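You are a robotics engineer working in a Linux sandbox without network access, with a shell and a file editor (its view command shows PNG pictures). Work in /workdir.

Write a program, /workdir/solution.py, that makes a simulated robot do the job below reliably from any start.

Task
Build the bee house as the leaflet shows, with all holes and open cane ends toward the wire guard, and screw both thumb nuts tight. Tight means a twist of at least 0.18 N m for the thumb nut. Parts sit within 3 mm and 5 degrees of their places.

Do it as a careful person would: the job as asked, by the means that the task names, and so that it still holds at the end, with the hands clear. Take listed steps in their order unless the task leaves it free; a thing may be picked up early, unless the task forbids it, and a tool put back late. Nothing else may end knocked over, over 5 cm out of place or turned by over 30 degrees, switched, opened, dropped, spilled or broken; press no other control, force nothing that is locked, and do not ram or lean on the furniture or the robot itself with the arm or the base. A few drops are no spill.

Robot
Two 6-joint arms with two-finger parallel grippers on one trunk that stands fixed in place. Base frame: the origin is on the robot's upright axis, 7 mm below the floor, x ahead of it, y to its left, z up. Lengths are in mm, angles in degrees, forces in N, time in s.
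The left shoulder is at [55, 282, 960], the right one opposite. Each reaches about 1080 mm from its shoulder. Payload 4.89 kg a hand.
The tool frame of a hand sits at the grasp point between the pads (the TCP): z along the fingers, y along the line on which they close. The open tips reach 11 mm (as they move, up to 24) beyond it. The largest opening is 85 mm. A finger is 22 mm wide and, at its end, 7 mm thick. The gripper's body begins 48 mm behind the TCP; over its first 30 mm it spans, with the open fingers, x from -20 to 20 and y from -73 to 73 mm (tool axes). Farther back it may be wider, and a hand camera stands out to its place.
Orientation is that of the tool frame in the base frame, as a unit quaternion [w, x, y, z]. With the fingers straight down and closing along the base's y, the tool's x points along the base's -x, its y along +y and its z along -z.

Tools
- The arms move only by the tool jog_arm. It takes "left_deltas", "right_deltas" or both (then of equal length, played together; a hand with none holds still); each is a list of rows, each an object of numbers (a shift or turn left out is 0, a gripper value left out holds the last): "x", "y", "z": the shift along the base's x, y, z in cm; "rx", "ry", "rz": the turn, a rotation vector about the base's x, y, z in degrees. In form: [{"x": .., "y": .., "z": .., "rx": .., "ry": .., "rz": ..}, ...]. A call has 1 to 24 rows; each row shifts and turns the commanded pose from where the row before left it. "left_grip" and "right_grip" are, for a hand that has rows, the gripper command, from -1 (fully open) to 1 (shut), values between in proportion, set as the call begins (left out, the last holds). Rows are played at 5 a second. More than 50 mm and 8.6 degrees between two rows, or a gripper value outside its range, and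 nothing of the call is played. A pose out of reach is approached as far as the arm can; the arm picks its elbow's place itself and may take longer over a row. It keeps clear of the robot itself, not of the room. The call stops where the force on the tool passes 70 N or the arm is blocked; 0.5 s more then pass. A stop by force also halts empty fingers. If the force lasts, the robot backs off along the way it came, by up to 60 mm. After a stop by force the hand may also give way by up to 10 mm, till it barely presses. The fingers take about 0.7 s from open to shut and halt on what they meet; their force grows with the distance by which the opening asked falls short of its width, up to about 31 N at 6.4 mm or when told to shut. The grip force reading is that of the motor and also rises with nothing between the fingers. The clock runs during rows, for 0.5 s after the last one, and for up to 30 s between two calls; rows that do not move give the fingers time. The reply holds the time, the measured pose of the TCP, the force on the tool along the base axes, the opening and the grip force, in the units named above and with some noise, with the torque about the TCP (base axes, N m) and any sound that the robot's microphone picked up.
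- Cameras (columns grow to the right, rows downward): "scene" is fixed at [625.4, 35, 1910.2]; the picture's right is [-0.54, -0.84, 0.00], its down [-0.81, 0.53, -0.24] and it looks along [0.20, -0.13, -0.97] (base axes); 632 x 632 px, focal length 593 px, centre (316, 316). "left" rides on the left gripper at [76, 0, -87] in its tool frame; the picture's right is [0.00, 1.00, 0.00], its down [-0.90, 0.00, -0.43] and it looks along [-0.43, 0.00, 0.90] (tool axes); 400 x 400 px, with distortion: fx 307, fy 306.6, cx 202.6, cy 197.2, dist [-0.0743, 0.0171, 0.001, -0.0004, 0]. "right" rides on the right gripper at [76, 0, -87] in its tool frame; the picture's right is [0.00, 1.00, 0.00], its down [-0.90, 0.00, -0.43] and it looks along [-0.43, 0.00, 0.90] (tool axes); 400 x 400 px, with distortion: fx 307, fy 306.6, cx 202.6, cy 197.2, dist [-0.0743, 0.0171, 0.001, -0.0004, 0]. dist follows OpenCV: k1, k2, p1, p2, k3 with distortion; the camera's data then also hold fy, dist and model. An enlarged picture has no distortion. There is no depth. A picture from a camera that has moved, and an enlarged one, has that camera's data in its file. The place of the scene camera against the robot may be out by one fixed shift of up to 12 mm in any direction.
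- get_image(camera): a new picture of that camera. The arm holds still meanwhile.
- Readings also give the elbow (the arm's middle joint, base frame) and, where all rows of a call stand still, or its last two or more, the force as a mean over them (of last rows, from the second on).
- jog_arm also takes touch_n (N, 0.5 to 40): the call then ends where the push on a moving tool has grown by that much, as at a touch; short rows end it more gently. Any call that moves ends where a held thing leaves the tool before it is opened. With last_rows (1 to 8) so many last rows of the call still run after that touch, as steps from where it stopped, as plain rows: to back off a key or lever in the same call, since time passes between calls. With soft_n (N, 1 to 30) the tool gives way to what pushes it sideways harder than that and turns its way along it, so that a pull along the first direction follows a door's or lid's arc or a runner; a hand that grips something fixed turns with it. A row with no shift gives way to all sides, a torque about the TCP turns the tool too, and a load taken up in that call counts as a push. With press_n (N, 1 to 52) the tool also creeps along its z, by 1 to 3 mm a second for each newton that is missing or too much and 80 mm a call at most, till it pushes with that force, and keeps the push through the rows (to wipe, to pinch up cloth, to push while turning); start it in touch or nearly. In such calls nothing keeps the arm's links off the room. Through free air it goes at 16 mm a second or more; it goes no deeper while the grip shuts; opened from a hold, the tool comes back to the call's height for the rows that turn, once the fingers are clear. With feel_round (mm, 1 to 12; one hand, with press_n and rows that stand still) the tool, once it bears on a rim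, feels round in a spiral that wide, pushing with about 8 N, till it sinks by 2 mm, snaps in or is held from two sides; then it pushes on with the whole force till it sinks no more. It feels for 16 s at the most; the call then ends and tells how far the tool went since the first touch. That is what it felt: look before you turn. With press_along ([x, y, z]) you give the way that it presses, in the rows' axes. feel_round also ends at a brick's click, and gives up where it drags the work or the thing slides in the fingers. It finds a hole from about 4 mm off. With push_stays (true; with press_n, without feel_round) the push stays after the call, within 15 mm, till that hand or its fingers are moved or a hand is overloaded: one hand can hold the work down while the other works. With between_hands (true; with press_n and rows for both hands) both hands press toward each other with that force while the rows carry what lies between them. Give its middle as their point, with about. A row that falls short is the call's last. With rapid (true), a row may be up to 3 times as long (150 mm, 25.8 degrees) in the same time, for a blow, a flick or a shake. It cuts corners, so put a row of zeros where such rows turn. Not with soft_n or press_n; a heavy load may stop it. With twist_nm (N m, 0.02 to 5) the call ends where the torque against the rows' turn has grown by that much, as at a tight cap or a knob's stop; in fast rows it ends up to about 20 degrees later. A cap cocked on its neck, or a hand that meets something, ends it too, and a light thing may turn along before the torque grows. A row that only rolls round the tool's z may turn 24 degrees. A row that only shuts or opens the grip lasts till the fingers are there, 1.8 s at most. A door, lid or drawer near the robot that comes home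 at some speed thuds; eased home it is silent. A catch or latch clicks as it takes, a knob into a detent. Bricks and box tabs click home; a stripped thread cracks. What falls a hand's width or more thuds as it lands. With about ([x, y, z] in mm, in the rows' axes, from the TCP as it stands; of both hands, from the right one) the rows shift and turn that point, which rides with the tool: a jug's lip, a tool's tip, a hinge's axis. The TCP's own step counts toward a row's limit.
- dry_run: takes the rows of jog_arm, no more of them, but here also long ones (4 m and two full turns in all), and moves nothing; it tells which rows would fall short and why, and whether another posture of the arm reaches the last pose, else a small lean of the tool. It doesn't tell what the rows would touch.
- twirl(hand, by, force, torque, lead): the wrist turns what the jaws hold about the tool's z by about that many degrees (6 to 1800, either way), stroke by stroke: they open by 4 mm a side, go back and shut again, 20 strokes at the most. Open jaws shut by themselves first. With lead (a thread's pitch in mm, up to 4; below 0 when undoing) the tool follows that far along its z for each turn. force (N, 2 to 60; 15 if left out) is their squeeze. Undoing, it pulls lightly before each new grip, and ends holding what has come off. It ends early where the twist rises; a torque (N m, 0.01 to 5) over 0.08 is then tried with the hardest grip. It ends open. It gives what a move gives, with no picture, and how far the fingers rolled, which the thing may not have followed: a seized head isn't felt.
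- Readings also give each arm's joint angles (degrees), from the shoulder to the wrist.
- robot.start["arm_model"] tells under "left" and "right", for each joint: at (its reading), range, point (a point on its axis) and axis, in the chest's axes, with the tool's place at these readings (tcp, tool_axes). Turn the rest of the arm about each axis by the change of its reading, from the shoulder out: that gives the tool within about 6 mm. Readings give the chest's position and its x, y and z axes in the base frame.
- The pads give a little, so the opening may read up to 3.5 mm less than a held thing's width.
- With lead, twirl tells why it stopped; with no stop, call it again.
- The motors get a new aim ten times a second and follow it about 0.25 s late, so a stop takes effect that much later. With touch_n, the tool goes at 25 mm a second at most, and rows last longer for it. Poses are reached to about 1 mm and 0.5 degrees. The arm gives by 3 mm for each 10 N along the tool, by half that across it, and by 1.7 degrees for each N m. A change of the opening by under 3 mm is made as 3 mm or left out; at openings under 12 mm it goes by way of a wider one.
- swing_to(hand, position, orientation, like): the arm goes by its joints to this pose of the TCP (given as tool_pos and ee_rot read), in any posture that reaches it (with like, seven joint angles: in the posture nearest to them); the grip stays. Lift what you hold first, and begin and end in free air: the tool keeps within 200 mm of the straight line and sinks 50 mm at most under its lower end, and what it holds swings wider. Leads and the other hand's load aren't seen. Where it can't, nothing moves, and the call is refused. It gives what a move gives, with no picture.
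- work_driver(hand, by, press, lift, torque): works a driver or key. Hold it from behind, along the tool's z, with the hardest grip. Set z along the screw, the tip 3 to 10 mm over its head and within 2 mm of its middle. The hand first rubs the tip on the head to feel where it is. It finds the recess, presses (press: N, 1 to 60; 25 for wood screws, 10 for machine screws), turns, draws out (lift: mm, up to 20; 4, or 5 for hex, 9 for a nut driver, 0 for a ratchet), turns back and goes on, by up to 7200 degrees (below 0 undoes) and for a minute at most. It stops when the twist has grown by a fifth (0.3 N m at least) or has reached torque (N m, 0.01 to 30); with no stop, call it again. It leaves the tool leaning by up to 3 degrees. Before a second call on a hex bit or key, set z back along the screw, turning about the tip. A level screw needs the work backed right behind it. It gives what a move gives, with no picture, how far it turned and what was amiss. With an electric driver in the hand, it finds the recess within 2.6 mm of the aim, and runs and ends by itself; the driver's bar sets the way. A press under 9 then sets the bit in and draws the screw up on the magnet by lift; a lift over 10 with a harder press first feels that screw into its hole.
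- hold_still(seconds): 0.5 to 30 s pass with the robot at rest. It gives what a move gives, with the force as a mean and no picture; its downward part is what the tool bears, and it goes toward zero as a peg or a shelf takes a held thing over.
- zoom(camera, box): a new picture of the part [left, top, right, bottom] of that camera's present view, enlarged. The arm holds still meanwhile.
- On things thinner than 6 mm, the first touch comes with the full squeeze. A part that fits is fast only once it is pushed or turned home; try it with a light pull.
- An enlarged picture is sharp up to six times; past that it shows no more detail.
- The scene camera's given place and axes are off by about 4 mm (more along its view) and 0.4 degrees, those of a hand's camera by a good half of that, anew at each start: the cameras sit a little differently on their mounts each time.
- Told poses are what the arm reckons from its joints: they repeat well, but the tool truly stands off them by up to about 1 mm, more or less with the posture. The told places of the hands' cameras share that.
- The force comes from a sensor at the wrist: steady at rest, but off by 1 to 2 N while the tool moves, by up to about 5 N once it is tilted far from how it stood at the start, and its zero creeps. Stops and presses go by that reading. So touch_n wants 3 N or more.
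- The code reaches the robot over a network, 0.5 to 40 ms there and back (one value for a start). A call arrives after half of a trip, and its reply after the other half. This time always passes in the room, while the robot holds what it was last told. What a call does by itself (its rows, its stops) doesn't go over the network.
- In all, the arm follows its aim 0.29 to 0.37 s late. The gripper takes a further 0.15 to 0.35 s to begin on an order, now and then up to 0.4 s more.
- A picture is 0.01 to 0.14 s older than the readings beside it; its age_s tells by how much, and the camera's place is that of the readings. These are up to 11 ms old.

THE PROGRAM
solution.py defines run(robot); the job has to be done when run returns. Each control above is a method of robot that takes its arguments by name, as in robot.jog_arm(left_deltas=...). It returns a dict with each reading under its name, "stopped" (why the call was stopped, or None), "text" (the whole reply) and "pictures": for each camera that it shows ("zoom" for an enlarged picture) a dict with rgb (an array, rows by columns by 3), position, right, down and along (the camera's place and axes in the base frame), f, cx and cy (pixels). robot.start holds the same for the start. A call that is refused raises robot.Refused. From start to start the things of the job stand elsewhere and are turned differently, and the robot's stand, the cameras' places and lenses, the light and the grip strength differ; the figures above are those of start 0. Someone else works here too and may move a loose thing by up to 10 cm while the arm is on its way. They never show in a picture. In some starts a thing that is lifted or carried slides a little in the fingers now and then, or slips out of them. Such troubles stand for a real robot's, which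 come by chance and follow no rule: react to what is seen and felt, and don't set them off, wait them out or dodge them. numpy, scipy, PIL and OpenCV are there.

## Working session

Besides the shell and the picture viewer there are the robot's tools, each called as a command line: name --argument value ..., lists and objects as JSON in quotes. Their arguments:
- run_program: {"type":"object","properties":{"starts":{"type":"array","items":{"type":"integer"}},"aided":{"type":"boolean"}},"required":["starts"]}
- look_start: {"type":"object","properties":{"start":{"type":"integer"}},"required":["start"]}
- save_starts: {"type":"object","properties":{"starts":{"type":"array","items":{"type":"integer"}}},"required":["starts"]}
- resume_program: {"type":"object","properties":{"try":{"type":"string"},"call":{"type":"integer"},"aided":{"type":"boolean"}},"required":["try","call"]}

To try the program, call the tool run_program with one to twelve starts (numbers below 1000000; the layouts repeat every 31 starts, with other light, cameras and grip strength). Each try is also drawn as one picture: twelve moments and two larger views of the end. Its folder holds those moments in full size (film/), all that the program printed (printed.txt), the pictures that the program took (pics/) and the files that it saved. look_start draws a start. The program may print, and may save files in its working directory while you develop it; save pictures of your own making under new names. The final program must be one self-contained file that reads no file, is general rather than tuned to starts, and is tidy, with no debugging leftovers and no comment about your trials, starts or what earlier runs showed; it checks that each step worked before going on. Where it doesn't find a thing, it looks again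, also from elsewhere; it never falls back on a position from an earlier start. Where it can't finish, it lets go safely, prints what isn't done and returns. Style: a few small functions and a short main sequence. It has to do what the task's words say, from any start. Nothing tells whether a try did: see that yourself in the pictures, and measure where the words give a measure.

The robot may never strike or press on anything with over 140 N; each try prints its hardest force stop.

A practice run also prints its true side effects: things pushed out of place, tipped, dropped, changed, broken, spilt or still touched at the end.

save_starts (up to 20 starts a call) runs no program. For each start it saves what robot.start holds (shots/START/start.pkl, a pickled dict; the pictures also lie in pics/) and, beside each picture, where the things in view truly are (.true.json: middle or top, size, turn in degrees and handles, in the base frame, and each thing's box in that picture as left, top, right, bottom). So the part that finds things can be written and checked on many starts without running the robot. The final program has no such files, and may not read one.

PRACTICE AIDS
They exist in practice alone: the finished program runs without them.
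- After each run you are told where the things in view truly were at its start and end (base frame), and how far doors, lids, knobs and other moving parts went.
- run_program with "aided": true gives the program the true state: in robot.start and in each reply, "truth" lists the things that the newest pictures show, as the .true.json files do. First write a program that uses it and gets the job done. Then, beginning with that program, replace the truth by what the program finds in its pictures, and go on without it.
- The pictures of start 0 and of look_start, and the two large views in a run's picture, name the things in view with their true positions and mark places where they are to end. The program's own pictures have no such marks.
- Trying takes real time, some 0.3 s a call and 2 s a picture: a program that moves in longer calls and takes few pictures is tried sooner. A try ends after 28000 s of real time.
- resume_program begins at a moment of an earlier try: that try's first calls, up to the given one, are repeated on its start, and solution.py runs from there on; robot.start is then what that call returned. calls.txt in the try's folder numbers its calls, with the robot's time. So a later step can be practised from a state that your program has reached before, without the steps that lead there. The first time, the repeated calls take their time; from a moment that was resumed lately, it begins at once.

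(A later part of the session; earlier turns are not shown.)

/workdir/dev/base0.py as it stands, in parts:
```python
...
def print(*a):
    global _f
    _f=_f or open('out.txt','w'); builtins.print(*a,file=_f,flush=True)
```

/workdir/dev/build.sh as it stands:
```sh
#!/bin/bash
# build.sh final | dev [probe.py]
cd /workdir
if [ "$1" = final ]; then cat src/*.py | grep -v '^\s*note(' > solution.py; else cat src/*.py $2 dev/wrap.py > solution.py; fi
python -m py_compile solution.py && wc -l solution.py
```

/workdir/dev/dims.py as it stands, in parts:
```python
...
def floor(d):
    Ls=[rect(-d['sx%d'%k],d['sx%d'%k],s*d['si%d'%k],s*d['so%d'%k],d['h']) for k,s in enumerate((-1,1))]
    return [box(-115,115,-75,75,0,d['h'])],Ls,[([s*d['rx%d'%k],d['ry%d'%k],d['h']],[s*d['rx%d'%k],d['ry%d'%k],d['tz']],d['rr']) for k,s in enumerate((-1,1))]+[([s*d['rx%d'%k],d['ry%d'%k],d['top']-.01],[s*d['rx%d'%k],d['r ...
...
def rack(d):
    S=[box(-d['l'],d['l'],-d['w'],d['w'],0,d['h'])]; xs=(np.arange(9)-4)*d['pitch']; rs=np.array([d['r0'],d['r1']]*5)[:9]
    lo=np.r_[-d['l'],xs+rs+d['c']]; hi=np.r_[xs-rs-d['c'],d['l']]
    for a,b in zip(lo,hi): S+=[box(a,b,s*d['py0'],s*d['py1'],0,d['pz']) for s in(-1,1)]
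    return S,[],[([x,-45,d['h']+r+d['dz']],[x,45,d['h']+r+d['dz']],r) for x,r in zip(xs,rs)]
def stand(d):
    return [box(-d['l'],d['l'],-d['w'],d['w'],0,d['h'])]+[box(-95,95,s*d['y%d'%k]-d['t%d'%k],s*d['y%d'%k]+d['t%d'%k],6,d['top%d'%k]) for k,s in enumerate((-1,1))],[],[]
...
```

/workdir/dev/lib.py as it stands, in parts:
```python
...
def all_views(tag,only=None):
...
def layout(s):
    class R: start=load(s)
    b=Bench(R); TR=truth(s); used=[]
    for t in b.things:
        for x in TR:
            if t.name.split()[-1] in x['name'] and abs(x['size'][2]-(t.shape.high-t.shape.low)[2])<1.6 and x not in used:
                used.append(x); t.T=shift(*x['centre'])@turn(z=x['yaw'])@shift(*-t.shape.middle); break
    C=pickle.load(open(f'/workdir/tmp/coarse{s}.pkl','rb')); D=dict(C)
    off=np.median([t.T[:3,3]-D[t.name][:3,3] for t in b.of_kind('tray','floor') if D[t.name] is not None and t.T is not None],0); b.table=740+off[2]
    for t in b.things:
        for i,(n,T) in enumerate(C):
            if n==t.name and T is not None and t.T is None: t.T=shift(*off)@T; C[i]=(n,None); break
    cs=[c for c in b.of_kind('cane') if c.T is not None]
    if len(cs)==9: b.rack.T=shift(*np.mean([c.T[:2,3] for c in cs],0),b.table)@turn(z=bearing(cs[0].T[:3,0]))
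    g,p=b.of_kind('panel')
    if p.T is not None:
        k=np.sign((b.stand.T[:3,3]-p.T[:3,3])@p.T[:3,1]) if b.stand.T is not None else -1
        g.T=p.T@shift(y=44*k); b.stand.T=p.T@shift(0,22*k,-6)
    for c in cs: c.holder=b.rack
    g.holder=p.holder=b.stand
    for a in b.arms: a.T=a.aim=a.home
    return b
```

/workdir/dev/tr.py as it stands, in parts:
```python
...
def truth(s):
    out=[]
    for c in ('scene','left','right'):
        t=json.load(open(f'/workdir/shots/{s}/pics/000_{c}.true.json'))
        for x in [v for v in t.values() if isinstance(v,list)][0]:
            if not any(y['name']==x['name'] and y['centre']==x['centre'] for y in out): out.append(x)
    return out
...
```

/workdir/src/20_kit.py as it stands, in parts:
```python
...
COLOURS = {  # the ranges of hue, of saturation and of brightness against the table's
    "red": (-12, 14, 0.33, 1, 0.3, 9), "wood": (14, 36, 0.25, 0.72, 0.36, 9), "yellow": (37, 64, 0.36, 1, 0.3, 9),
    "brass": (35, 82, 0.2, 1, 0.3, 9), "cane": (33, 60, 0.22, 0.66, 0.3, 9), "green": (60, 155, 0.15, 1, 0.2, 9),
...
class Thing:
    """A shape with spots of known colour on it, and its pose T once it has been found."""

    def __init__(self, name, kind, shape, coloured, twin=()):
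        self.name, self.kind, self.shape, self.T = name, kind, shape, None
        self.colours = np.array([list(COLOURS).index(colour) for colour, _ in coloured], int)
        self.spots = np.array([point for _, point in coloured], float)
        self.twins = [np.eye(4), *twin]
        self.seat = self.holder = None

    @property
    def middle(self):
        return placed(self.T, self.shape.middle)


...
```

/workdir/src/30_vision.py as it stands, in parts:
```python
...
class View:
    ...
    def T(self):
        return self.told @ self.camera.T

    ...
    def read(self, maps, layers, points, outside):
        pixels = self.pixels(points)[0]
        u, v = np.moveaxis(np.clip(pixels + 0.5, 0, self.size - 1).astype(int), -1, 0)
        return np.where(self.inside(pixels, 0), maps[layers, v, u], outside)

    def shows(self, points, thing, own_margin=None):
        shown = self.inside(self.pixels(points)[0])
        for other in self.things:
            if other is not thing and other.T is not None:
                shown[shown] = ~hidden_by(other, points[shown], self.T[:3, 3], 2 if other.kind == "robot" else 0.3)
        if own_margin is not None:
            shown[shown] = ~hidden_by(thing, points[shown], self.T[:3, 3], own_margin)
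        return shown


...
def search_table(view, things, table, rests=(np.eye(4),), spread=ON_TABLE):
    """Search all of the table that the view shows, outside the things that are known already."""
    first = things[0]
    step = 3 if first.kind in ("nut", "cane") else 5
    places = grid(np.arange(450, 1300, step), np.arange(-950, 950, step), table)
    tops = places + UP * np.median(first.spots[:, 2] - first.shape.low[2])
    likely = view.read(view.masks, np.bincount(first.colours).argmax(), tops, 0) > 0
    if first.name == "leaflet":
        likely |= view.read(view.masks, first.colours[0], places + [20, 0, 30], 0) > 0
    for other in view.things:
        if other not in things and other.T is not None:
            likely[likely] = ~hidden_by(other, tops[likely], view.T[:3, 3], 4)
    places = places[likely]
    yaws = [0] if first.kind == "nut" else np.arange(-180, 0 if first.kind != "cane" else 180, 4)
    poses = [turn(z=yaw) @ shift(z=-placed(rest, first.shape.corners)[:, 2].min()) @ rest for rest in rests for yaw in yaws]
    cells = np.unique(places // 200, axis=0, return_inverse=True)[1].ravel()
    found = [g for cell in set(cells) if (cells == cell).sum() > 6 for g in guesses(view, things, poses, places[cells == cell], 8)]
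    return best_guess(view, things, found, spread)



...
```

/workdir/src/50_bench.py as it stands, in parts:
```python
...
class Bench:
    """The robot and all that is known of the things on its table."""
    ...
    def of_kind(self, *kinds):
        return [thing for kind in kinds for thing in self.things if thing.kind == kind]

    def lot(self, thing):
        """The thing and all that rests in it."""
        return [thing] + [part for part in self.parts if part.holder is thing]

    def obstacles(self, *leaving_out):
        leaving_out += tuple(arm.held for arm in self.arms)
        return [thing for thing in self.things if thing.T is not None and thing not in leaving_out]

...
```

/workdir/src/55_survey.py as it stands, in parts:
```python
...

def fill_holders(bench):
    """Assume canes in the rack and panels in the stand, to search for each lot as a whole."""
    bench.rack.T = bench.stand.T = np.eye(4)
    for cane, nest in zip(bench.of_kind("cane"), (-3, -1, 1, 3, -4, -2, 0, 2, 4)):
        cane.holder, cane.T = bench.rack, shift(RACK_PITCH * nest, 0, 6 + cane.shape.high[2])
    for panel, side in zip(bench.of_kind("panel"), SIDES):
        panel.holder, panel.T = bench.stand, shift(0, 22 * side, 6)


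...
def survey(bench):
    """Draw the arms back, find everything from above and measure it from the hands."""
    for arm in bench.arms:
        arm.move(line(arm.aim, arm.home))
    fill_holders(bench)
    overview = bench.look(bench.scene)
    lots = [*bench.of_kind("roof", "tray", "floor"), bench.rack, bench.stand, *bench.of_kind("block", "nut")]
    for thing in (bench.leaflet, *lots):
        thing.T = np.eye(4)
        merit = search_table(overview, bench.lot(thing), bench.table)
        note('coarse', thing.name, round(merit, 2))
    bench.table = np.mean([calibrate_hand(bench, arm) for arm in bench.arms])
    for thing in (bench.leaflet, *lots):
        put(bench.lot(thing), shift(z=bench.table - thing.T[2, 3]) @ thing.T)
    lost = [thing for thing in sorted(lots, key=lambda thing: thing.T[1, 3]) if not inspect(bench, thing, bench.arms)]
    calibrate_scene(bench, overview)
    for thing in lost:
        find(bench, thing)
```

```bash
cd /workdir && export OMP_NUM_THREADS=1 OPENBLAS_NUM_THREADS=1 && python - <<'E'
p='/workdir/src/30_vision.py'; s=open(p).read()
s=s.replace("    likely = view.read(view.masks, np.bincount(first.colours).argmax(), tops, 0) > 0\n","""    main = np.flatnonzero(np.bincount(first.colours) > len(first.colours) / 4)
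    likely = view.read(view.masks[main].any(0)[None], 0, tops, 0) > 0
""")
s=s.replace('np.arange(-180, 0 if first.kind != "cane" else 180, 4)','np.arange(-180, 180 if first.kind in ("cane", "block") else 0, 4)')
open(p,'w').write(s)
p='/workdir/src/55_survey.py'; s=open(p).read()
s=s.replace('''def fill_holders(bench):
    """Assume canes in the rack and panels in the stand, to search for each lot as a whole."""
    bench.rack.T = bench.stand.T = np.eye(4)
''','''def fill_holders(bench):
    """Assume canes in the rack and panels in the stand, to search for each lot as a whole."""
''').replace("        thing.T = np.eye(4)\n        merit = search_table","        merit = search_table")
open(p,'w').write(s)
p='/workdir/src/20_kit.py'; s=open(p).read()
s=s.replace('and its pose T once it has been found."""','and its pose T: under the robot till found."""').replace("name, kind, shape, None","name, kind, shape, np.eye(4)")
open(p,'w').write(s)
for p in ('/workdir/src/30_vision.py','/workdir/src/50_bench.py'):
    s=open(p).read(); s=s.replace(" and other.T is not None","").replace("thing.T is not None and ",""); open(p,'w').write(s)
p='/workdir/dev/lib.py'; s=open(p).read()
s=s.replace("    b=Bench(R); TR=truth(s); used=[]\n","    b=Bench(R); TR=truth(s); used=[]\n    for t in b.things: t.T=None\n").replace("    for a in b.arms: a.T=a.aim=a.home\n","    for a in b.arms: a.T=a.aim=a.home\n    for t in b.things: t.T=np.eye(4) if t.T is None else t.T\n")
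open(p,'w').write(s)
E
cat > tmp/c.py <<'E'
import sys; sys.path.insert(0,'dev')
from lib import *
for s in eval(sys.argv[1]):
    b,V,TR=all_views(f'011:{s}',[3]); fill_holders(b); t0=time.time()
    lots=[b.leaflet,*b.of_kind("roof", "tray", "floor"), b.rack, b.stand, *b.of_kind("block", "nut")]
    M=[search_table(V[0],b.lot(t),740) for t in lots]
    c=np.mean([x['centre'] for x in TR if 'cane' in x['name']],0); f=[x['centre'] for x in TR if 'floor' in x['name']][0]
    print(s,np.array(M),(b.rack.T[:2,3]-c[:2])-(b.floor.T[:2,3]-f[:2]),'%.0f'%(time.time()-t0),flush=True)
E
python tmp/c.py "range(31,37)" > tmp/o1 2>&1 & python tmp/c.py "range(37,43)" > tmp/o2 2>&1; wait; cat tmp/o1 tmp/o2; dev/build.sh dev tmp/probe2.py
```

```text
31 [0.51 0.84 0.74 0.57 0.78 0.81 0.43 0.48 0.89 0.83 0.82 0.78] [-1.55 -1.7 ] 11
32 [0.48 0.96 0.82 0.89 0.87 0.88 0.53 0.8  0.9  0.74 0.72 0.7 ] [ 0.4  -0.84] 14
33 [0.49 0.97 0.83 0.91 0.89 0.39 0.53 0.52 0.79 0.59 0.73 0.66] [-0.03 -1.64] 9
34 [0.49 0.89 0.76 0.87 0.86 0.95 0.51 0.63 0.89 0.88 0.74 0.7 ] [-0.76  0.63] 12
35 [0.5  0.86 0.77 0.84 0.84 0.77 0.45 0.76 0.89 0.83 0.7  0.77] [-2.52 -0.05] 11
36 [0.49 0.98 0.81 0.91 0.86 0.83 0.52 0.63 0.92 0.91 0.72 0.71] [-0.26 -1.84] 12
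37 [0.5  0.96 0.78 0.84 0.82 0.91 0.52 0.9  0.85 0.7  0.73 0.71] [ 0.31 -0.07] 12
38 [0.61 0.82 0.84 0.91 0.9  0.92 0.5  0.74 0.93 0.88 0.73 0.72] [ 0.31 -0.03] 10
39 [0.75 0.82 0.74 0.8  0.74 0.68 0.35 0.7  0.93 0.91 0.83 0.83] [-2.28 -0.42] 16
40 [0.63 0.94 0.69 0.82 0.73 0.83 0.45 0.8  0.93 0.82 0.82 0.73] [-0.43 -1.78] 11
41 [0.71 0.9  0.87 0.84 0.87 0.95 0.5  0.82 0.83 0.82 0.74 0.7 ] [-0.96 -0.19] 21
42 [0.85 0.98 0.83 0.77 0.85 0.91 0.46 0.64 0.78 0.76 0.74 0.73] [-1.8  -0.07] 13
1068 solution.py
```

```bash
cd /workdir && sed -i 's/"wood": (14, 36, 0.25/"wood": (14, 44, 0.22/' src/20_kit.py && dev/build.sh dev tmp/probe2.py
```

```text
1068 solution.py
```

run_program --starts '[6,0]' --aided true

```text
start 6: the program ran to its end; ended at 375 s after 117 calls; force stops 0; side effects: none; picture: runs/013_start6/film.png
truly, at the start (base frame, mm): bee house floor middle [841.0, -301.0, 827.0], turned 88.0 degrees; nest tray middle [831.0, 29.0, 760.0], turned -100.0 degrees; drilled block middle [606.0, -432.0, 755.0], turned 82.0 degrees; drilled block middle [595.0, -548.0, 755.0], turned 101.0 degrees; nest tray middle [991.0, 14.0, 753.0], turned -90.0 degrees; thick bamboo cane middle [662.0, -122.0, 753.0], turned -97.0 degrees; thick bamboo cane middle [653.0, -188.0, 753.0], turned -97.0 degrees; thick bamboo cane middle [645.0, -253.0, 753.0], turned 83.0 degrees; thick bamboo cane middle [636.0, -322.0, 753.0], turned -97.0 degrees; nest tray middle [705.0, 43.0, 751.0], turned -100.0 degrees; thin bamboo cane middle [665.0, -92.0, 751.0], turned -97.0 degrees; thin bamboo cane middle [657.0, -158.0, 751.0], turned 83.0 degrees; thin bamboo cane middle [649.0, -223.0, 751.0], turned -97.0 degrees; thin bamboo cane middle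 [641.0, -289.0, 751.0], turned -97.0 degrees; thin bamboo cane middle [632.0, -354.0, 751.0], turned -97.0 degrees; back panel middle [911.0, 246.0, 800.0], turned -26.0 degrees
truly, at the end (base frame, mm): bee house floor middle [842.0, -301.0, 827.0], turned 87.0 degrees; nest tray middle [831.0, 29.0, 760.0], turned -100.0 degrees; drilled block middle [606.0, -432.0, 755.0], turned 82.0 degrees; drilled block middle [595.0, -548.0, 755.0], turned 101.0 degrees; nest tray middle [991.0, 14.0, 753.0], turned -90.0 degrees; thick bamboo cane middle [662.0, -122.0, 753.0], turned -97.0 degrees; thick bamboo cane middle [653.0, -188.0, 753.0], turned -97.0 degrees; thick bamboo cane middle [645.0, -253.0, 753.0], turned 83.0 degrees; thick bamboo cane middle [636.0, -322.0, 753.0], turned -97.0 degrees; nest tray middle [705.0, 43.0, 751.0], turned -100.0 degrees; thin bamboo cane middle [665.0, -92.0, 751.0], turned -97.0 degrees; thin bamboo cane middle [657.0, -158.0, 751.0], turned 83.0 degrees; thin bamboo cane middle [649.0, -223.0, 751.0], turned -97.0 degrees; thin bamboo cane middle [641.0, -289.0, 751.0], turned -97.0 degrees; thin bamboo cane middle [632.0, -354.0, 751.0], turned -97.0 degrees; back panel middle [911.0, 246.0, 800.0], turned -26.0 degrees
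real 299 s, cpu 30 s, calls 117

start 0: the program ran to its end; ended at 234 s after 109 calls; force stops 0; side effects: none; picture: runs/013_start0/film.png
truly, at the start (base frame, mm): bee house floor middle [912.0, -150.0, 836.0], turned 90.0 degrees; nest tray middle [867.0, 122.0, 769.0], turned -86.0 degrees; drilled block middle [727.0, -415.0, 764.0], turned -97.0 degrees; drilled block middle [700.0, -532.0, 764.0], turned -97.0 degrees; nest tray middle [1042.0, 167.0, 762.0], turned 1.0 degrees; thick bamboo cane middle [725.0, -81.0, 762.0], turned -86.0 degrees; thick bamboo cane middle [729.0, -147.0, 762.0], turned -86.0 degrees; thick bamboo cane middle [733.0, -213.0, 762.0], turned 94.0 degrees; thick bamboo cane middle [737.0, -282.0, 762.0], turned -86.0 degrees; nest tray middle [735.0, 101.0, 760.0], turned -84.0 degrees; thin bamboo cane middle [723.0, -51.0, 760.0], turned -86.0 degrees; thin bamboo cane middle [727.0, -117.0, 760.0], turned 94.0 degrees; thin bamboo cane middle [731.0, -183.0, 760.0], turned -86.0 degrees; thin bamboo cane middle [735.0, -249.0, 760.0], turned -86.0 degrees; thin bamboo cane middle [739.0, -315.0, 760.0], turned -86.0 degrees; back panel middle [953.0, 354.0, 809.0], turned 27.0 degrees
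truly, at the end (base frame, mm): bee house floor middle [913.0, -150.0, 836.0], turned 90.0 degrees; nest tray middle [867.0, 122.0, 769.0], turned -86.0 degrees; drilled block middle [727.0, -415.0, 764.0], turned -97.0 degrees; drilled block middle [700.0, -532.0, 764.0], turned -97.0 degrees; nest tray middle [1042.0, 167.0, 762.0], turned 1.0 degrees; thick bamboo cane middle [725.0, -81.0, 762.0], turned -86.0 degrees; thick bamboo cane middle [729.0, -147.0, 762.0], turned -86.0 degrees; thick bamboo cane middle [733.0, -213.0, 762.0], turned 94.0 degrees; thick bamboo cane middle [737.0, -282.0, 762.0], turned -86.0 degrees; nest tray middle [735.0, 101.0, 760.0], turned -84.0 degrees; thin bamboo cane middle [723.0, -51.0, 760.0], turned -86.0 degrees; thin bamboo cane middle [727.0, -117.0, 760.0], turned 94.0 degrees; thin bamboo cane middle [731.0, -183.0, 760.0], turned -86.0 degrees; thin bamboo cane middle [735.0, -249.0, 760.0], turned -86.0 degrees; thin bamboo cane middle [739.0, -315.0, 760.0], turned -86.0 degrees; back panel middle [953.0, 354.0, 809.0], turned 27.0 degrees
real 182 s, cpu 20 s, calls 109
```

```bash
cd /workdir && tail -n +23 runs/013_start6/out.txt; grep -A40 'nut 0' runs/013_start0/out.txt | tail -n 33
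```

```text
[50 120s] inspect cane rack right [0.55] [ 648.73 -223.12  738.42] -97.0
[50 120s] thick cane 0.8 [-36.03   1.06  15.     0.    -0.     0.14]
[50 120s] thick cane 0.7987421383647799 [-102.12    1.08   15.     -0.      0.     -0.08]
[50 120s] thick cane 0.7919463087248322 [ 30.    -1.37  15.     0.     0.   179.88]
[50 120s] thick cane 0.7705936283978612 [99.58  0.84 15.    0.   -0.    0.09]
[50 120s] thin cane 0.845679012345679 [-0.2   0.98 12.5  -0.    0.   -0.04]
[50 120s] thin cane 0.8343558282208589 [66.04  1.02 12.5  -0.    0.   -0.12]
[50 120s] thin cane 0.8282208588957055 [132.06   0.91  12.5    0.    -0.     0.08]
[50 120s] thin cane 0.7986577181208053 [-66.28  -1.34  12.5    0.     0.   179.99]
[50 120s] thin cane 0.7368421052631579 [-132.49    1.19   12.5    -0.      0.     -0.03]
[54 133s] inspect yellow tray left [0.84 0.66] [991.11  14.59 738.42] -90.3
[56 138s] inspect green tray left [0.88 0.76] [830.88  29.59 738.42] -99.6
[58 142s] inspect blue tray left [0.85 0.67] [704.71  43.48 738.42] -100.0
[60 147s] inspect panel stand left [0.9  0.56] [901.42 227.39 738.42] -25.6
[60 147s] scene [ 5.    2.7   3.44 -0.36  0.08 -0.29] 0.8927302865261663
[64 160s] nut 0.9206349206349206 [-0.06  0.03  0.   -0.   -0.   -0.  ]
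[65 162s] settled [-0.23  0.14  0.23 -0.11 -0.   -0.  ]
[66 164s] lowered 15 left -0.10000000000002274 [0.6 0.2 0. ] [-0.04  0.09  0.  ]
[67 166s] width 27.2 [0.7 0.5 0. ]
[72 174s] in hand 0.9192200557103064 [ 0.16  0.3  -0.22  0.08 -0.08 -0.  ] [-0.19 -0.55 -0.   -0.    0.    0.01]
[77 183s] settled [ 0.02 -0.83  0.42  0.43  0.16 -0.02]
[78 185s] lowered 12 left 2.6000000000000227 [-0.3  0.   0.9] [ 0.01 -0.05  0.  ]
[79 185s] on tip [ 0.26  0.51 -6.82] [-0.3  0.   0.9] [ 0.01 -0.05  0.  ] 27.2
[80 188s] turned None [ 0.57 -0.16 -7.12] [-0.4  0.4 -0.2] [-0.05 -0.07  0.03] 27.2
[81 190s] open [ 0.57 -0.16 -7.02] [0.1 0.2 0.1] [-0.02  0.    0.  ] 38.4
[82 190s]   seen 0.9523809523809523 [ 0.27 -0.2  -7.09] [-0.  0.  1.]
[84 194s] shut [ 0.23  0.17 -6.72] [-0.2  0.3  0.2] [-0.01  0.01 -0.01] 27.2
[85 198s] turned None [ 0.62 -0.28 -7.02] [ 0.8 -0.1  2.8] [-0.02  0.04  0.03] 27.2
[86 199s] open [ 0.52 -0.48 -7.82] [ 0.2 -0.1 -0.5] [0.01 0.02 0.  ] 38.4
[87 199s]   seen 0.9523809523809523 [ 0.24 -0.56 -7.53] [-0.  0.  1.]
[89 204s] shut [ 0.13 -0.13 -7.42] [-0.2  0.1 -0.2] [-0.02 -0.05  0.  ] 27.2
[90 207s] turned None [ 0.54 -0.23 -7.62] [-0.1  0.  -0.4] [ 0.01 -0.04  0.03] 27.2
[91 208s] open [ 0.55 -0.23 -7.62] [-0.2 -0.2  0. ] [ 0.02 -0.04 -0.01] 38.4
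[92 208s]   seen 0.9523809523809523 [ 0.13 -0.5  -7.67] [-0.  0.  1.]
[94 213s] shut [ 0.25 -0.08 -7.62] [ 0.1 -0.3 -0.2] [0.04 0.02 0.01] 27.2
[95 216s] turned None [ 0.64 -0.29 -7.92] [-0.4  0.  -0.6] [ 0.   -0.05  0.02] 27.2
[96 218s] open [ 0.64 -0.29 -7.82] [-0.1  0.1 -0.6] [-0.01 -0.02  0.  ] 38.4
[97 218s]   seen 0.9523809523809523 [ 0.35 -0.51 -7.89] [-0.  0.  1.]
[99 222s] shut [ 0.07 -0.15 -8.52] [-0.4  0.1 -0.1] [ 0.01 -0.05 -0.01] 27.2
[100 226s] turned None [ 0.49 -0.41 -8.72] [ 0.4  0.  -0.5] [-0.01  0.05  0.01] 27.2
[101 227s] open [ 0.47 -0.46 -8.72] [ 0.1 -0.3 -0.3] [ 0.03  0.01 -0.01] 38.4
[102 227s]   seen 0.9523809523809523 [ 0.46 -0.35 -8.37] [-0.  0.  1.]
[104 232s] shut [ 0.2  -0.17 -8.32] [-0.6  0.5  0.2] [-0.03 -0.01  0.01] 27.2
[105 235s] turned None [ 0.54 -0.63 -8.52] [ 0.6 -0.1 -0.2] [0.02 0.08 0.03] 27.2
[106 236s] open [ 0.64 -0.63 -8.52] [ 0.4  0.1 -0.4] [-0.02  0.05  0.01] 38.4
[107 236s]   seen 0.9523809523809523 [ 0.56 -0.63 -8.34] [-0.  0.  1.]
[109 241s] shut [ 0.2  -0.27 -8.82] [-0.3  0.4 -0.2] [-0.05 -0.02  0.  ] 27.2
[110 309s] -0.1, 0.2]
left_mean force: [0.02, -0.24, 0.11]
left_ft_torque: [0.01, 0.03, 0.02]
left_grip_width: 85.1
left_grasp_force: 0.0
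left_joint angles: [-30.1, -25.0, 0.0, 133.3, 108.1, 89.9, -30.1]
left_elbow: [-92.0, 323.9, 1344.9]
right_tool_pos: [838.2, -391.3, 933.6]
right_ee_rot: [-0.001, 0.915, 0.404, 0.008]
right_ft_force: [0.1, -0.4, 0.0]
right_mean force: [-0.19, -0.31, -0.08]
right_ft_torque: [0.07, 0.01, -0.01]
right_grip_width: 41.2
right_grasp_force: 0.0
right_joint angles: [-8.0, 42.1, 0.0, 62.9, 105.7, 89.4, 124.4]
right_elbow: [343.1, -452.9, 1276.1]
chest position: [0.1, -0.0, 959.9]
chest axes: [[1.0, 0.0, 0.0], [0.0, 1.0, 0.0], [0.0, 0.0, 1.0]]
fingers rolled: 1080.0
strokes: 7
[110 309s] twirled [  0.83  -0.2  -11.22] [ 0.1 -0.4  0. ] [ 0.07  0.01 -0.01] 41.2
[111 309s]   seen 0.9206349206349206 [  0.18  -0.4  -10.82] [-0.01 -0.01  1.  ]
[112 358s] _ft_torque: [0.03, 0.0, 0.01]
left_grip_width: 85.1
left_grasp_force: 0.1
left_joint angles: [-30.1, -25.0, 0.0, 133.3, 108.1, 89.9, -30.1]
left_elbow: [-92.0, 323.9, 1344.9]
right_tool_pos: [837.0, -391.0, 932.8]
right_ee_rot: [0.003, 0.601, 0.799, 0.008]
right_ft_force: [0.1, 0.1, 0.1]
right_mean force: [0.11, 0.14, 0.04]
right_ft_torque: [0.0, 0.02, -0.01]
right_grip_width: 41.6
right_grasp_force: 0.1
right_joint angles: [-8.0, 41.9, 0.0, 63.2, 105.9, 89.4, 65.9]
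right_elbow: [341.9, -453.0, 1276.1]
chest position: [0.1, -0.0, 959.9]
chest axes: [[1.0, 0.0, 0.0], [0.0, 1.0, 0.0], [0.0, 0.0, 1.0]]
fingers rolled: 512.0
strokes: 5
stopped: the twist at the wrist rose to the torque asked for
[112 358s] twirled [ -0.16   0.36 -12.01] [0.1 0.1 0.1] [ 0.    0.02 -0.01] 41.6
[113 358s]   seen 0.9206349206349206 [ -0.54   0.26 -12.57] [-0.01 -0.01  1.  ]
[114 371s] _torque: [-0.03, 0.01, 0.02]
left_grip_width: 85.1
left_grasp_force: 0.0
left_joint angles: [-30.1, -25.0, 0.0, 133.3, 108.1, 89.9, -30.1]
left_elbow: [-92.0, 323.9, 1344.9]
right_tool_pos: [836.5, -391.0, 932.9]
right_ee_rot: [0.002, 0.61, 0.793, 0.007]
right_ft_force: [-0.2, -0.3, 0.1]
right_mean force: [-0.27, -0.11, 0.07]
right_ft_torque: [0.05, -0.04, 0.0]
right_grip_width: 41.6
right_grasp_force: 0.0
right_joint angles: [-8.0, 41.9, 0.0, 63.2, 105.7, 89.5, 67.2]
right_elbow: [342.2, -451.9, 1276.2]
chest position: [0.1, -0.0, 959.9]
chest axes: [[1.0, 0.0, 0.0], [0.0, 1.0, 0.0], [0.0, 0.0, 1.0]]
fingers rolled: 0.0
strokes: 2
stopped: the twist at the wrist rose to the torque asked for
[114 371s] twirled [ -0.74   0.33 -11.91] [-0.2 -0.3  0.1] [ 0.05 -0.04  0.  ] 41.6
[115 371s]   seen 0.9206349206349206 [ -1.03   0.29 -12.66] [-0.01 -0.    1.  ]
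[62 144s] scene [-4.9   6.33 -0.16  0.1   0.1  -0.27] 0.8994439295644114
[66 157s] nut 0.8571428571428571 [ 0.62 -0.22  0.    0.   -0.   -0.  ]
[67 159s] settled [ 0.04 -0.19 -0.16 -0.05  0.01  0.22]
[68 161s] lowered 15 left -0.39999999999997726 [ 0.7 -1.2  1. ] [0.16 0.16 0.05]
[69 163s] width 27.3 [ 0.6 -0.7  0.7]
[74 171s] in hand 0.9330065359477124 [ 0.   -0.05  0.67  0.16  0.13  0.  ] [-0.   -0.09  0.   -0.   -0.    0.01]
[75 174s] settled [ 0.22  0.22  0.61 -0.05  0.05  0.14]
[76 176s] lowered 12 left 3.7000000000000455 [ 1.6 -1.   1.3] [0.05 0.23 0.13]
[77 176s] on tip [ 0.06 -0.26 -5.91] [ 1.6 -1.   1.3] [0.05 0.23 0.13] 27.3
[78 179s] turned None [-0.13 -0.15 -6.22] [ 0.1 -2.8  0.4] [0.16 0.08 0.01] 27.3
[79 181s] open [-0.13 -0.15 -6.22] [ 0.4 -1.1  0.3] [0.17 0.04 0.  ] 38.3
[80 181s]   seen 0.8405797101449275 [-0.84  0.52 -5.9 ] [ 0.01 -0.    1.  ]
[82 185s] shut [ 0.16  0.04 -6.18] [ 1.7 -1.4  0.6] [0.1  0.16 0.13] 27.3
[83 188s] turned None [ 0.01 -0.32 -6.29] [-0.4 -2.8  0. ] [ 0.16  0.16 -0.01] 27.3
[84 190s] open [ 0.01 -0.32 -6.29] [ 1.1 -0.5  0.2] [ 0.09  0.16 -0.06] 38.3
[85 190s]   seen 0.8840579710144928 [-0.83  0.23 -6.15] [ 0.   -0.01  1.  ]
[87 195s] shut [-0.45  0.07 -6.62] [ 0.8 -1.1  0.7] [0.04 0.13 0.1 ] 27.3
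[88 198s] turned None [-0.15 -0.4  -6.71] [ 0.4 -2.5 -0.3] [0.25 0.14 0.03] 27.3
[89 199s] open [-0.15 -0.4  -6.71] [ 1.  -1.7 -0.6] [0.22 0.1  0.  ] 38.3
[90 199s]   seen 0.855072463768116 [-0.97  0.28 -6.4 ] [ 0.01 -0.    1.  ]
[92 204s] shut [-0.36  0.16 -6.82] [ 1.  -1.7  0.8] [0.13 0.26 0.13] 27.3
[93 207s] turned None [ 0.13 -0.01 -6.6 ] [-0.4 -3.7 -0.5] [ 0.13  0.08 -0.02] 27.3
[94 208s] open [ 0.13 -0.01 -6.6 ] [ 0.8 -1.4 -1.3] [0.16 0.06 0.02] 38.3
[95 208s]   seen 0.8840579710144928 [-0.62  0.57 -6.53] [ 0.01 -0.01  1.  ]
[97 213s] shut [-0.34  0.34 -6.89] [ 0.7 -0.7  0.9] [-0.01  0.12  0.07] 27.3
[98 216s] turned None [ 0.12 -0.17 -7.19] [-0.8 -2.8  0.1] [ 0.11  0.07 -0.02] 27.3
[99 218s] open [ 0.12 -0.17 -7.19] [ 0.6 -0.6 -0.1] [ 0.09  0.08 -0.02] 38.3
[100 218s]   seen 0.8840579710144928 [-0.45  0.29 -6.89] [ 0.01 -0.    1.  ]
[102 222s] shut [-0.45 -0.13 -7.42] [ 1.7 -1.8  0.5] [0.1  0.21 0.11] 27.3
[103 225s] turned None [-0.11 -0.38 -7.63] [ 1.3 -1.5  0.4] [ 0.12  0.14 -0.02] 27.3
[104 227s] open [-0.11 -0.38 -7.63] [ 1.1 -0.6  0.3] [ 0.12  0.16 -0.04] 38.3
[105 227s]   seen 0.9130434782608695 [-0.33  0.22 -7.28] [ 0.01 -0.01  1.  ]
[107 231s] shut [ 0.12  0.26 -7.67] [ 1.1 -1.2  1.5] [0.   0.12 0.08] 27.3
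```

```bash
cd /workdir && ls && wc -l src/*.py dev/*.py && cat src/10_geometry.py src/20_kit.py
```

```text
__pycache__
dev
pics
runs
shots
solution.py
src
start0
tmp
  155 src/10_geometry.py
  130 src/20_kit.py
  285 src/30_vision.py
  164 src/40_arm.py
  107 src/50_bench.py
   99 src/55_survey.py
   66 src/60_plan.py
   60 dev/base0.py
   15 dev/coarse.py
  152 dev/dims.py
   76 dev/lib.py
   21 dev/mont.py
    3 dev/pics.py
   15 dev/show.py
   12 dev/tile.py
   21 dev/tr.py
   27 dev/wrap.py
 1408 total
"""Builds the bee house of the leaflet and screws its two thumb nuts tight.

Every part is known by its shape.  The shapes are fitted to the edges in the pictures, which
gives the places of the parts and the errors of the cameras' mounts.  For each step of the
leaflet a grasp is chosen that is within reach and clear of everything else; the part is then
picked, measured in the hand, lowered by feel and looked at in its place.

Lengths are in mm, angles in degrees, forces in N; poses are 4 x 4 matrices in the base frame.
"""
from functools import lru_cache
from itertools import product

import cv2
import numpy as np
from numpy.linalg import inv, norm
from scipy.spatial import ConvexHull
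from scipy.spatial.transform import Rotation


class Trouble(Exception):
    """A step did not work out."""


# ------------------------------------------------------------------------------------ geometry

SIDES = (-1, 1)
UP = np.array([0.0, 0.0, 1.0])


def unit(v):
    return v / (norm(v, axis=-1, keepdims=True) + 1e-12)


def shift(x=0.0, y=0.0, z=0.0):
    T = np.eye(4)
    T[:3, 3] = x, y, z
    return T


def turn(x=0.0, y=0.0, z=0.0):
    T = np.eye(4)
    T[:3, :3] = cv2.Rodrigues(np.radians([float(x), float(y), float(z)]))[0]
    return T


def turn_of(T):
    return Rotation.from_matrix(T[:3, :3]).as_rotvec(degrees=True)


def placed(T, points):
    return points @ T[:3, :3].T + T[:3, 3]


def moved(T, step):
    """T after a step [shift, turn] in base axes about its own origin."""
    return shift(*(T[:3, 3] + step[:3])) @ turn(*step[3:]) @ shift(*-T[:3, 3]) @ T


def step_between(A, B):
    return np.r_[B[:3, 3] - A[:3, 3], turn_of(B @ inv(A))]


def bearing(v):
    return np.degrees(np.arctan2(v[1], v[0]))


def wrapped(angle):
    return (angle + 180) % 360 - 180


def prism(outline, axis, low, high):
    return np.vstack([np.insert(np.array(outline, float), axis, end, axis=1) for end in (low, high)])


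def box(x0, x1, y0, y1, z0, z1):
    return prism([(x0, y0), (x1, y0), (x1, y1), (x0, y1)], 2, z0, z1)


def ring(centre, radius, axis=2, count=20):
    a = np.arange(count) * 2 * np.pi / count
    return np.insert(radius * np.c_[np.cos(a), np.sin(a)], axis, 0, axis=1) + centre


def along(starts, ends, spacing=3.0):
    """Points on straight lines, each with the direction of its line."""
    counts = np.maximum(1, np.round(norm(ends - starts, axis=1) / spacing)).astype(int)
    line = np.repeat(np.arange(len(counts)), counts)
    part = np.concatenate([(np.arange(n) + 0.5) / n for n in counts])[:, None]
    return np.c_[starts[line] + part * (ends - starts)[line], unit(ends - starts)[line]]


def around(loop):
    return along(loop, np.roll(loop, 1, axis=0))


def prism_edges(corners):
    low, high = np.split(corners, 2)
    return np.vstack([around(low), around(high), along(low, high)])


class Shape:
    """A rigid body made of convex prisms and of cylinders (end, other end, radius).

    marks are closed outlines on its faces, such as the rims of holes."""

    def __init__(self, prisms=(), cylinders=(), marks=()):
        self.cylinders = [(np.array(a, float), np.array(b, float), r) for a, b, r in cylinders]
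        drums = [np.vstack([ring(end, r, np.argmax(abs(b - a)), 12) for end in (a, b)]) for a, b, r in self.cylinders]
        rims = [ring(end, 1.01 * r, np.argmax(abs(b - a))) for a, b, r in self.cylinders for end in (a, b)]
        solids = [*prisms, *drums]
        faces = [np.unique(ConvexHull(corners).equations.round(5), axis=0) for corners in solids]
        self.solids = [(f[:, :3].astype("f4"), f[:, 3:].astype("f4")) for f in faces]
        self.corners = np.vstack(solids)
        self.corners = self.corners[ConvexHull(self.corners).vertices]
        self.low, self.high = self.corners.min(0), self.corners.max(0)
        self.middle = (self.low + self.high) / 2
        self.radius = norm(self.corners - self.middle, axis=1).max()
        self.wire = np.vstack([prism_edges(corners)[:, :3] for corners in solids])
        self.edges = np.vstack([self.outer(prism_edges(p)) for p in prisms] + [around(m) for m in [*marks, *rims]])

    def distance(self, points):
        """How far points are outside the body at least; below 0 inside."""
        columns = points.T.astype("f4")
        return np.min([(normals @ columns + offsets).max(0) for normals, offsets in self.solids], axis=0)

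    def outer(self, edges):
        """Those edge points at which the whole body has a corner that juts out."""
        a = np.arange(24)[:, None, None] * np.pi / 12
        u = unit(np.cross(edges[:, 3:], [0.31, 0.57, 0.76]))
        probes = edges[:, :3] + 0.2 * (u * np.cos(a) + np.cross(edges[:, 3:], u) * np.sin(a))
        return edges[(self.distance(probes.reshape(-1, 3)).reshape(24, -1) < 0).sum(0) < 11]

    def hides(self, points, eye, margin):
        """Which points the body, grown by margin, hides from the eye."""
        hidden, columns = np.zeros(len(points), bool), points.T.astype("f4")
        for normals, offsets in self.solids:
            here, there = normals @ columns + offsets - margin, normals @ eye[:, None].astype("f4") + offsets - margin
            part = here / np.where(here == there, 1e-6, here - there)
            enters = np.where(here > 0, np.where(there > 0, 2, part), 0).max(0)
            hidden |= (there > 0).any() & (enters < np.where((here <= 0) & (there > 0), part, 1).min(0))
        return hidden

    def contours(self, eye):
        """The edge points [place, direction], with the sides that cylinders show to the eye."""
        edges = [self.edges]
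        for a, b, r in self.cylinders:
            side = r * unit(np.cross(b - a, eye - a))
            edges.append(along(np.array([a + side, a - side]), np.array([b + side, b - side]), 2.0))
        return np.vstack(edges)

    def outline(self, eye):
        edges = self.contours(eye)
        return edges[~self.hides(edges[:, :3], eye, -0.1)]


# ------------------------------------------------------------------------------------- the kit
# A part's frame is that of the finished house: x along the ridge, y toward the back panel, z up.
# Its origin is in the middle of the underside; that of a cane is in the middle of its axis.

ROD_X, ROD_TOP = 91.0, 177.6
FLOOR_TOP, SLOT_Y, SLOT_BOTTOM = 24.0, 58.0, 12.0
ROOF_TOP, NUT_TOP, PANEL_TOP, RACK_PITCH = 42.0, 15.3, 110.4, 33.0
COLOURS = {  # the ranges of hue, of saturation and of brightness against the table's
    "red": (-12, 14, 0.33, 1, 0.3, 9), "wood": (14, 44, 0.22, 0.72, 0.36, 9), "yellow": (37, 64, 0.36, 1, 0.3, 9),
    "brass": (35, 82, 0.2, 1, 0.3, 9), "cane": (33, 60, 0.22, 0.66, 0.3, 9), "green": (60, 155, 0.15, 1, 0.2, 9),
    "blue": (192, 228, 0.26, 1, 0.3, 9), "paper": (0, 360, 0, 0.19, 1.12, 9), "dark": (0, 360, 0, 1, 0, 0.36)}


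def spots(colour, xs, ys, zs):
    return [(colour, point) for point in product(xs, ys, zs)]


class Thing:
    """A shape with spots of known colour on it, and its pose T: under the robot till found."""

    def __init__(self, name, kind, shape, coloured, twin=()):
        self.name, self.kind, self.shape, self.T = name, kind, shape, np.eye(4)
        self.colours = np.array([list(COLOURS).index(colour) for colour, _ in coloured], int)
        self.spots = np.array([point for _, point in coloured], float)
        self.twins = [np.eye(4), *twin]
        self.seat = self.holder = None

    @property
    def middle(self):
        return placed(self.T, self.shape.middle)


def pegs(end, centres, gaps, top):
    starts, ends = np.r_[-end, centres + gaps / 2], np.r_[centres - gaps / 2, end]
    return [box(x0, x1, 31 * s, 41 * s, 0, top) for x0, x1 in zip(starts, ends) for s in SIDES]


def make_floor():
    slots = [box(-95.7, 95.7, s * SLOT_Y - 5.1, s * SLOT_Y + 5.1, FLOOR_TOP, 0)[:4] for s in SIDES]
    rods = [((s * ROD_X, 0, FLOOR_TOP - 5), (s * ROD_X, 0, ROD_TOP - 1), 3.0) for s in SIDES]
    shape = Shape([box(-115, 115, -75, 75, 0, FLOOR_TOP)], rods, slots)
    coloured = spots("wood", (-108, -70, -25, 25, 70, 108), (-69, -40, -14, 14, 40, 69), [FLOOR_TOP])
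    return Thing("floor", "floor", shape, coloured, [turn(z=180)])


def make_tray(colour, height, count, pitch, width, peg_top):
    nests = (np.arange(count) - (count - 1) / 2) * pitch
    solids = [box(-102, 102, -50, 50, 0, 8), box(-90, 90, 46.5, 50, 0, 17), *pegs(80, nests, width + 1.2, peg_top)]
    solids += [box(80 * s, 102 * s, -50, 50, 0, height) for s in SIDES]
    shape = Shape(solids, marks=[ring((s * ROD_X, 0, height), 3.95) for s in SIDES])
    coloured = spots(colour, (-94, 94), (-43, -25, 25, 43), [height]) + spots(colour, (-50, 0, 50), (-15, 15), [8])
    tray = Thing(f"{colour} tray", "tray", shape, coloured)
    tray.nests = nests
    return tray


def make_block():
    holes = [ring((x, -45, z), 3.8, 1, 12) for x, z in product((-16, 0, 16), (9.5, 24.5))]
    coloured = spots("wood", (-20, 0, 20), (-39, -13, 13, 39), (0, 34)) + spots("wood", (-26, 26), (-35, 0, 35), (12, 22))
    coloured += spots("dark", (-16, 0, 16), [-45], (9.5, 24.5)) + spots("wood", (-16, 0, 16), [45], (9.5, 24.5))
    return Thing("drilled block", "block", Shape([box(-26, 26, -45, 45, 0, 34)], marks=holes), coloured,
                 [shift(z=34) @ turn(y=180)])


def make_cane(name, radius):
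    shape = Shape(cylinders=[((0, -45, 0), (0, 37, 0), radius), ((0, 37, 0), (0, 45, 0), radius)])
    bands = [("cane", y) for y in (-41, -20, 0, 15, 30)] + [("green", 41)]
    return Thing(name, "cane", shape, [(c, point) for c, y in bands for point in ring((0, y, 0), radius, 1, 12)])


def make_panel(name, open_frame):
    solids, wires = [box(-95, 95, -4.5, 4.5, 0, PANEL_TOP)], []
    if open_frame:
        solids = [box(-95, 95, -4.5, 4.5, *z) for z in ((0, 16), (100.4, PANEL_TOP))]
        solids += [box(83 * s, 95 * s, -4.5, 4.5, 0, PANEL_TOP) for s in SIDES]
        wires = [np.array([(-80, 0, z), (80, 0, z)]) for z in (37.5, 58.5, 79.5)]
    coloured = spots("wood", (-85, -45, 0, 45, 85), [0], (0, PANEL_TOP)) + spots("wood", (-89, 89), (-4.5, 4.5), (30, 55, 80))
    coloured += spots("wood", (-60, 0, 60), (-4.5, 4.5), (6, 104))
    return Thing(name, "panel", Shape(solids, marks=wires), coloured, [turn(z=180)])


def make_roof():
    solids = [prism([(-85, 0), (85, 0), (85, 7), (15, 28), (-15, 28), (-85, 7)], 0, -120, 120),
              box(-120, 120, -15, 15, 0, ROOF_TOP)]
    shape = Shape(solids, marks=[ring((s * ROD_X, 0, ROOF_TOP), 3.9) for s in SIDES])
    xs = (-112, -60, 0, 60, 112)
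    coloured = spots("red", xs, (-78, 78), (0, 9.2)) + spots("red", xs, [0], (0, ROOF_TOP))
    return Thing("roof", "roof", shape, coloured, [turn(z=180)])


def make_nut():
    shape = Shape(cylinders=[((0, 0, 5.3), (0, 0, NUT_TOP), 13.85), ((0, 0, 0), (0, 0, 5.3), 7.5)],
                  marks=[ring((0, 0, z), 4.0) for z in (0, NUT_TOP)])
    return Thing("thumb nut", "nut", shape, [("brass", p) for z in (5.3, NUT_TOP) for p in ring((0, 0, z), 10, 2, 8)])


def make_rack():
    solids = [box(-151, 151, -50, 50, 0, 6), *pegs(152, np.arange(-4, 5) * 33.0, 19.5, 11)]
    coloured = spots("wood", np.linspace(-145, 145, 11), (-44, 44), [6]) + spots("cane", np.arange(-4, 5) * 33, (-25, 25), [15])
    return Thing("cane rack", "holder", Shape(solids), coloured, [turn(z=180)])


def make_stand():
    coloured = spots("wood", (-100, -50, 0, 50, 100), (-35, 35), [20]) + spots("wood", (-80, 0, 80), (-22, 22), [114])
    return Thing("panel stand", "holder", Shape([box(-105, 105, -40, 40, 0, 20)]), coloured, [turn(z=180)])


def make_leaflet():
    sheet = [("paper", (x, 0.5 * s, 0.866 * s)) for x, s in product((-204, -100, 0, 100, 204), (5, 100, 200, 294))]
    return Thing("leaflet", "holder", Shape([prism([(0, 0), (150, 260), (150, 0)], 0, -210, 210)]), sheet)



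def make_parts():
    """The parts in the leaflet's order, each with its seat on the floor."""
    layers = [(make_tray("green", 44, 2, 72, 52, 17), [make_block() for _ in range(2)]),
              (make_tray("yellow", 30, 4, 35, 18, 15.5), [make_cane("thick cane", 9.0) for _ in range(4)]),
              (make_tray("blue", 25, 5, 29, 13, 14.5), [make_cane("thin cane", 6.5) for _ in range(5)])]
    seats, height = [], FLOOR_TOP
    for tray, fillers in layers:
        seats.append((tray, shift(z=height)))
        seats += [(filler, shift(x, 0, height + 8 - filler.shape.low[2])) for filler, x in zip(fillers, tray.nests)]
        height += tray.shape.high[2]
    seats += [(make_panel("wire guard", True), shift(0, -SLOT_Y, SLOT_BOTTOM)),
              (make_panel("back panel", False), shift(0, SLOT_Y, SLOT_BOTTOM)), (make_roof(), shift(z=height))]
    seats += [(make_nut(), shift(s * ROD_X, 0, height + ROOF_TOP)) for s in SIDES]
    for part, seat in seats:
        part.seat = seat
    return [part for part, _ in seats]
```

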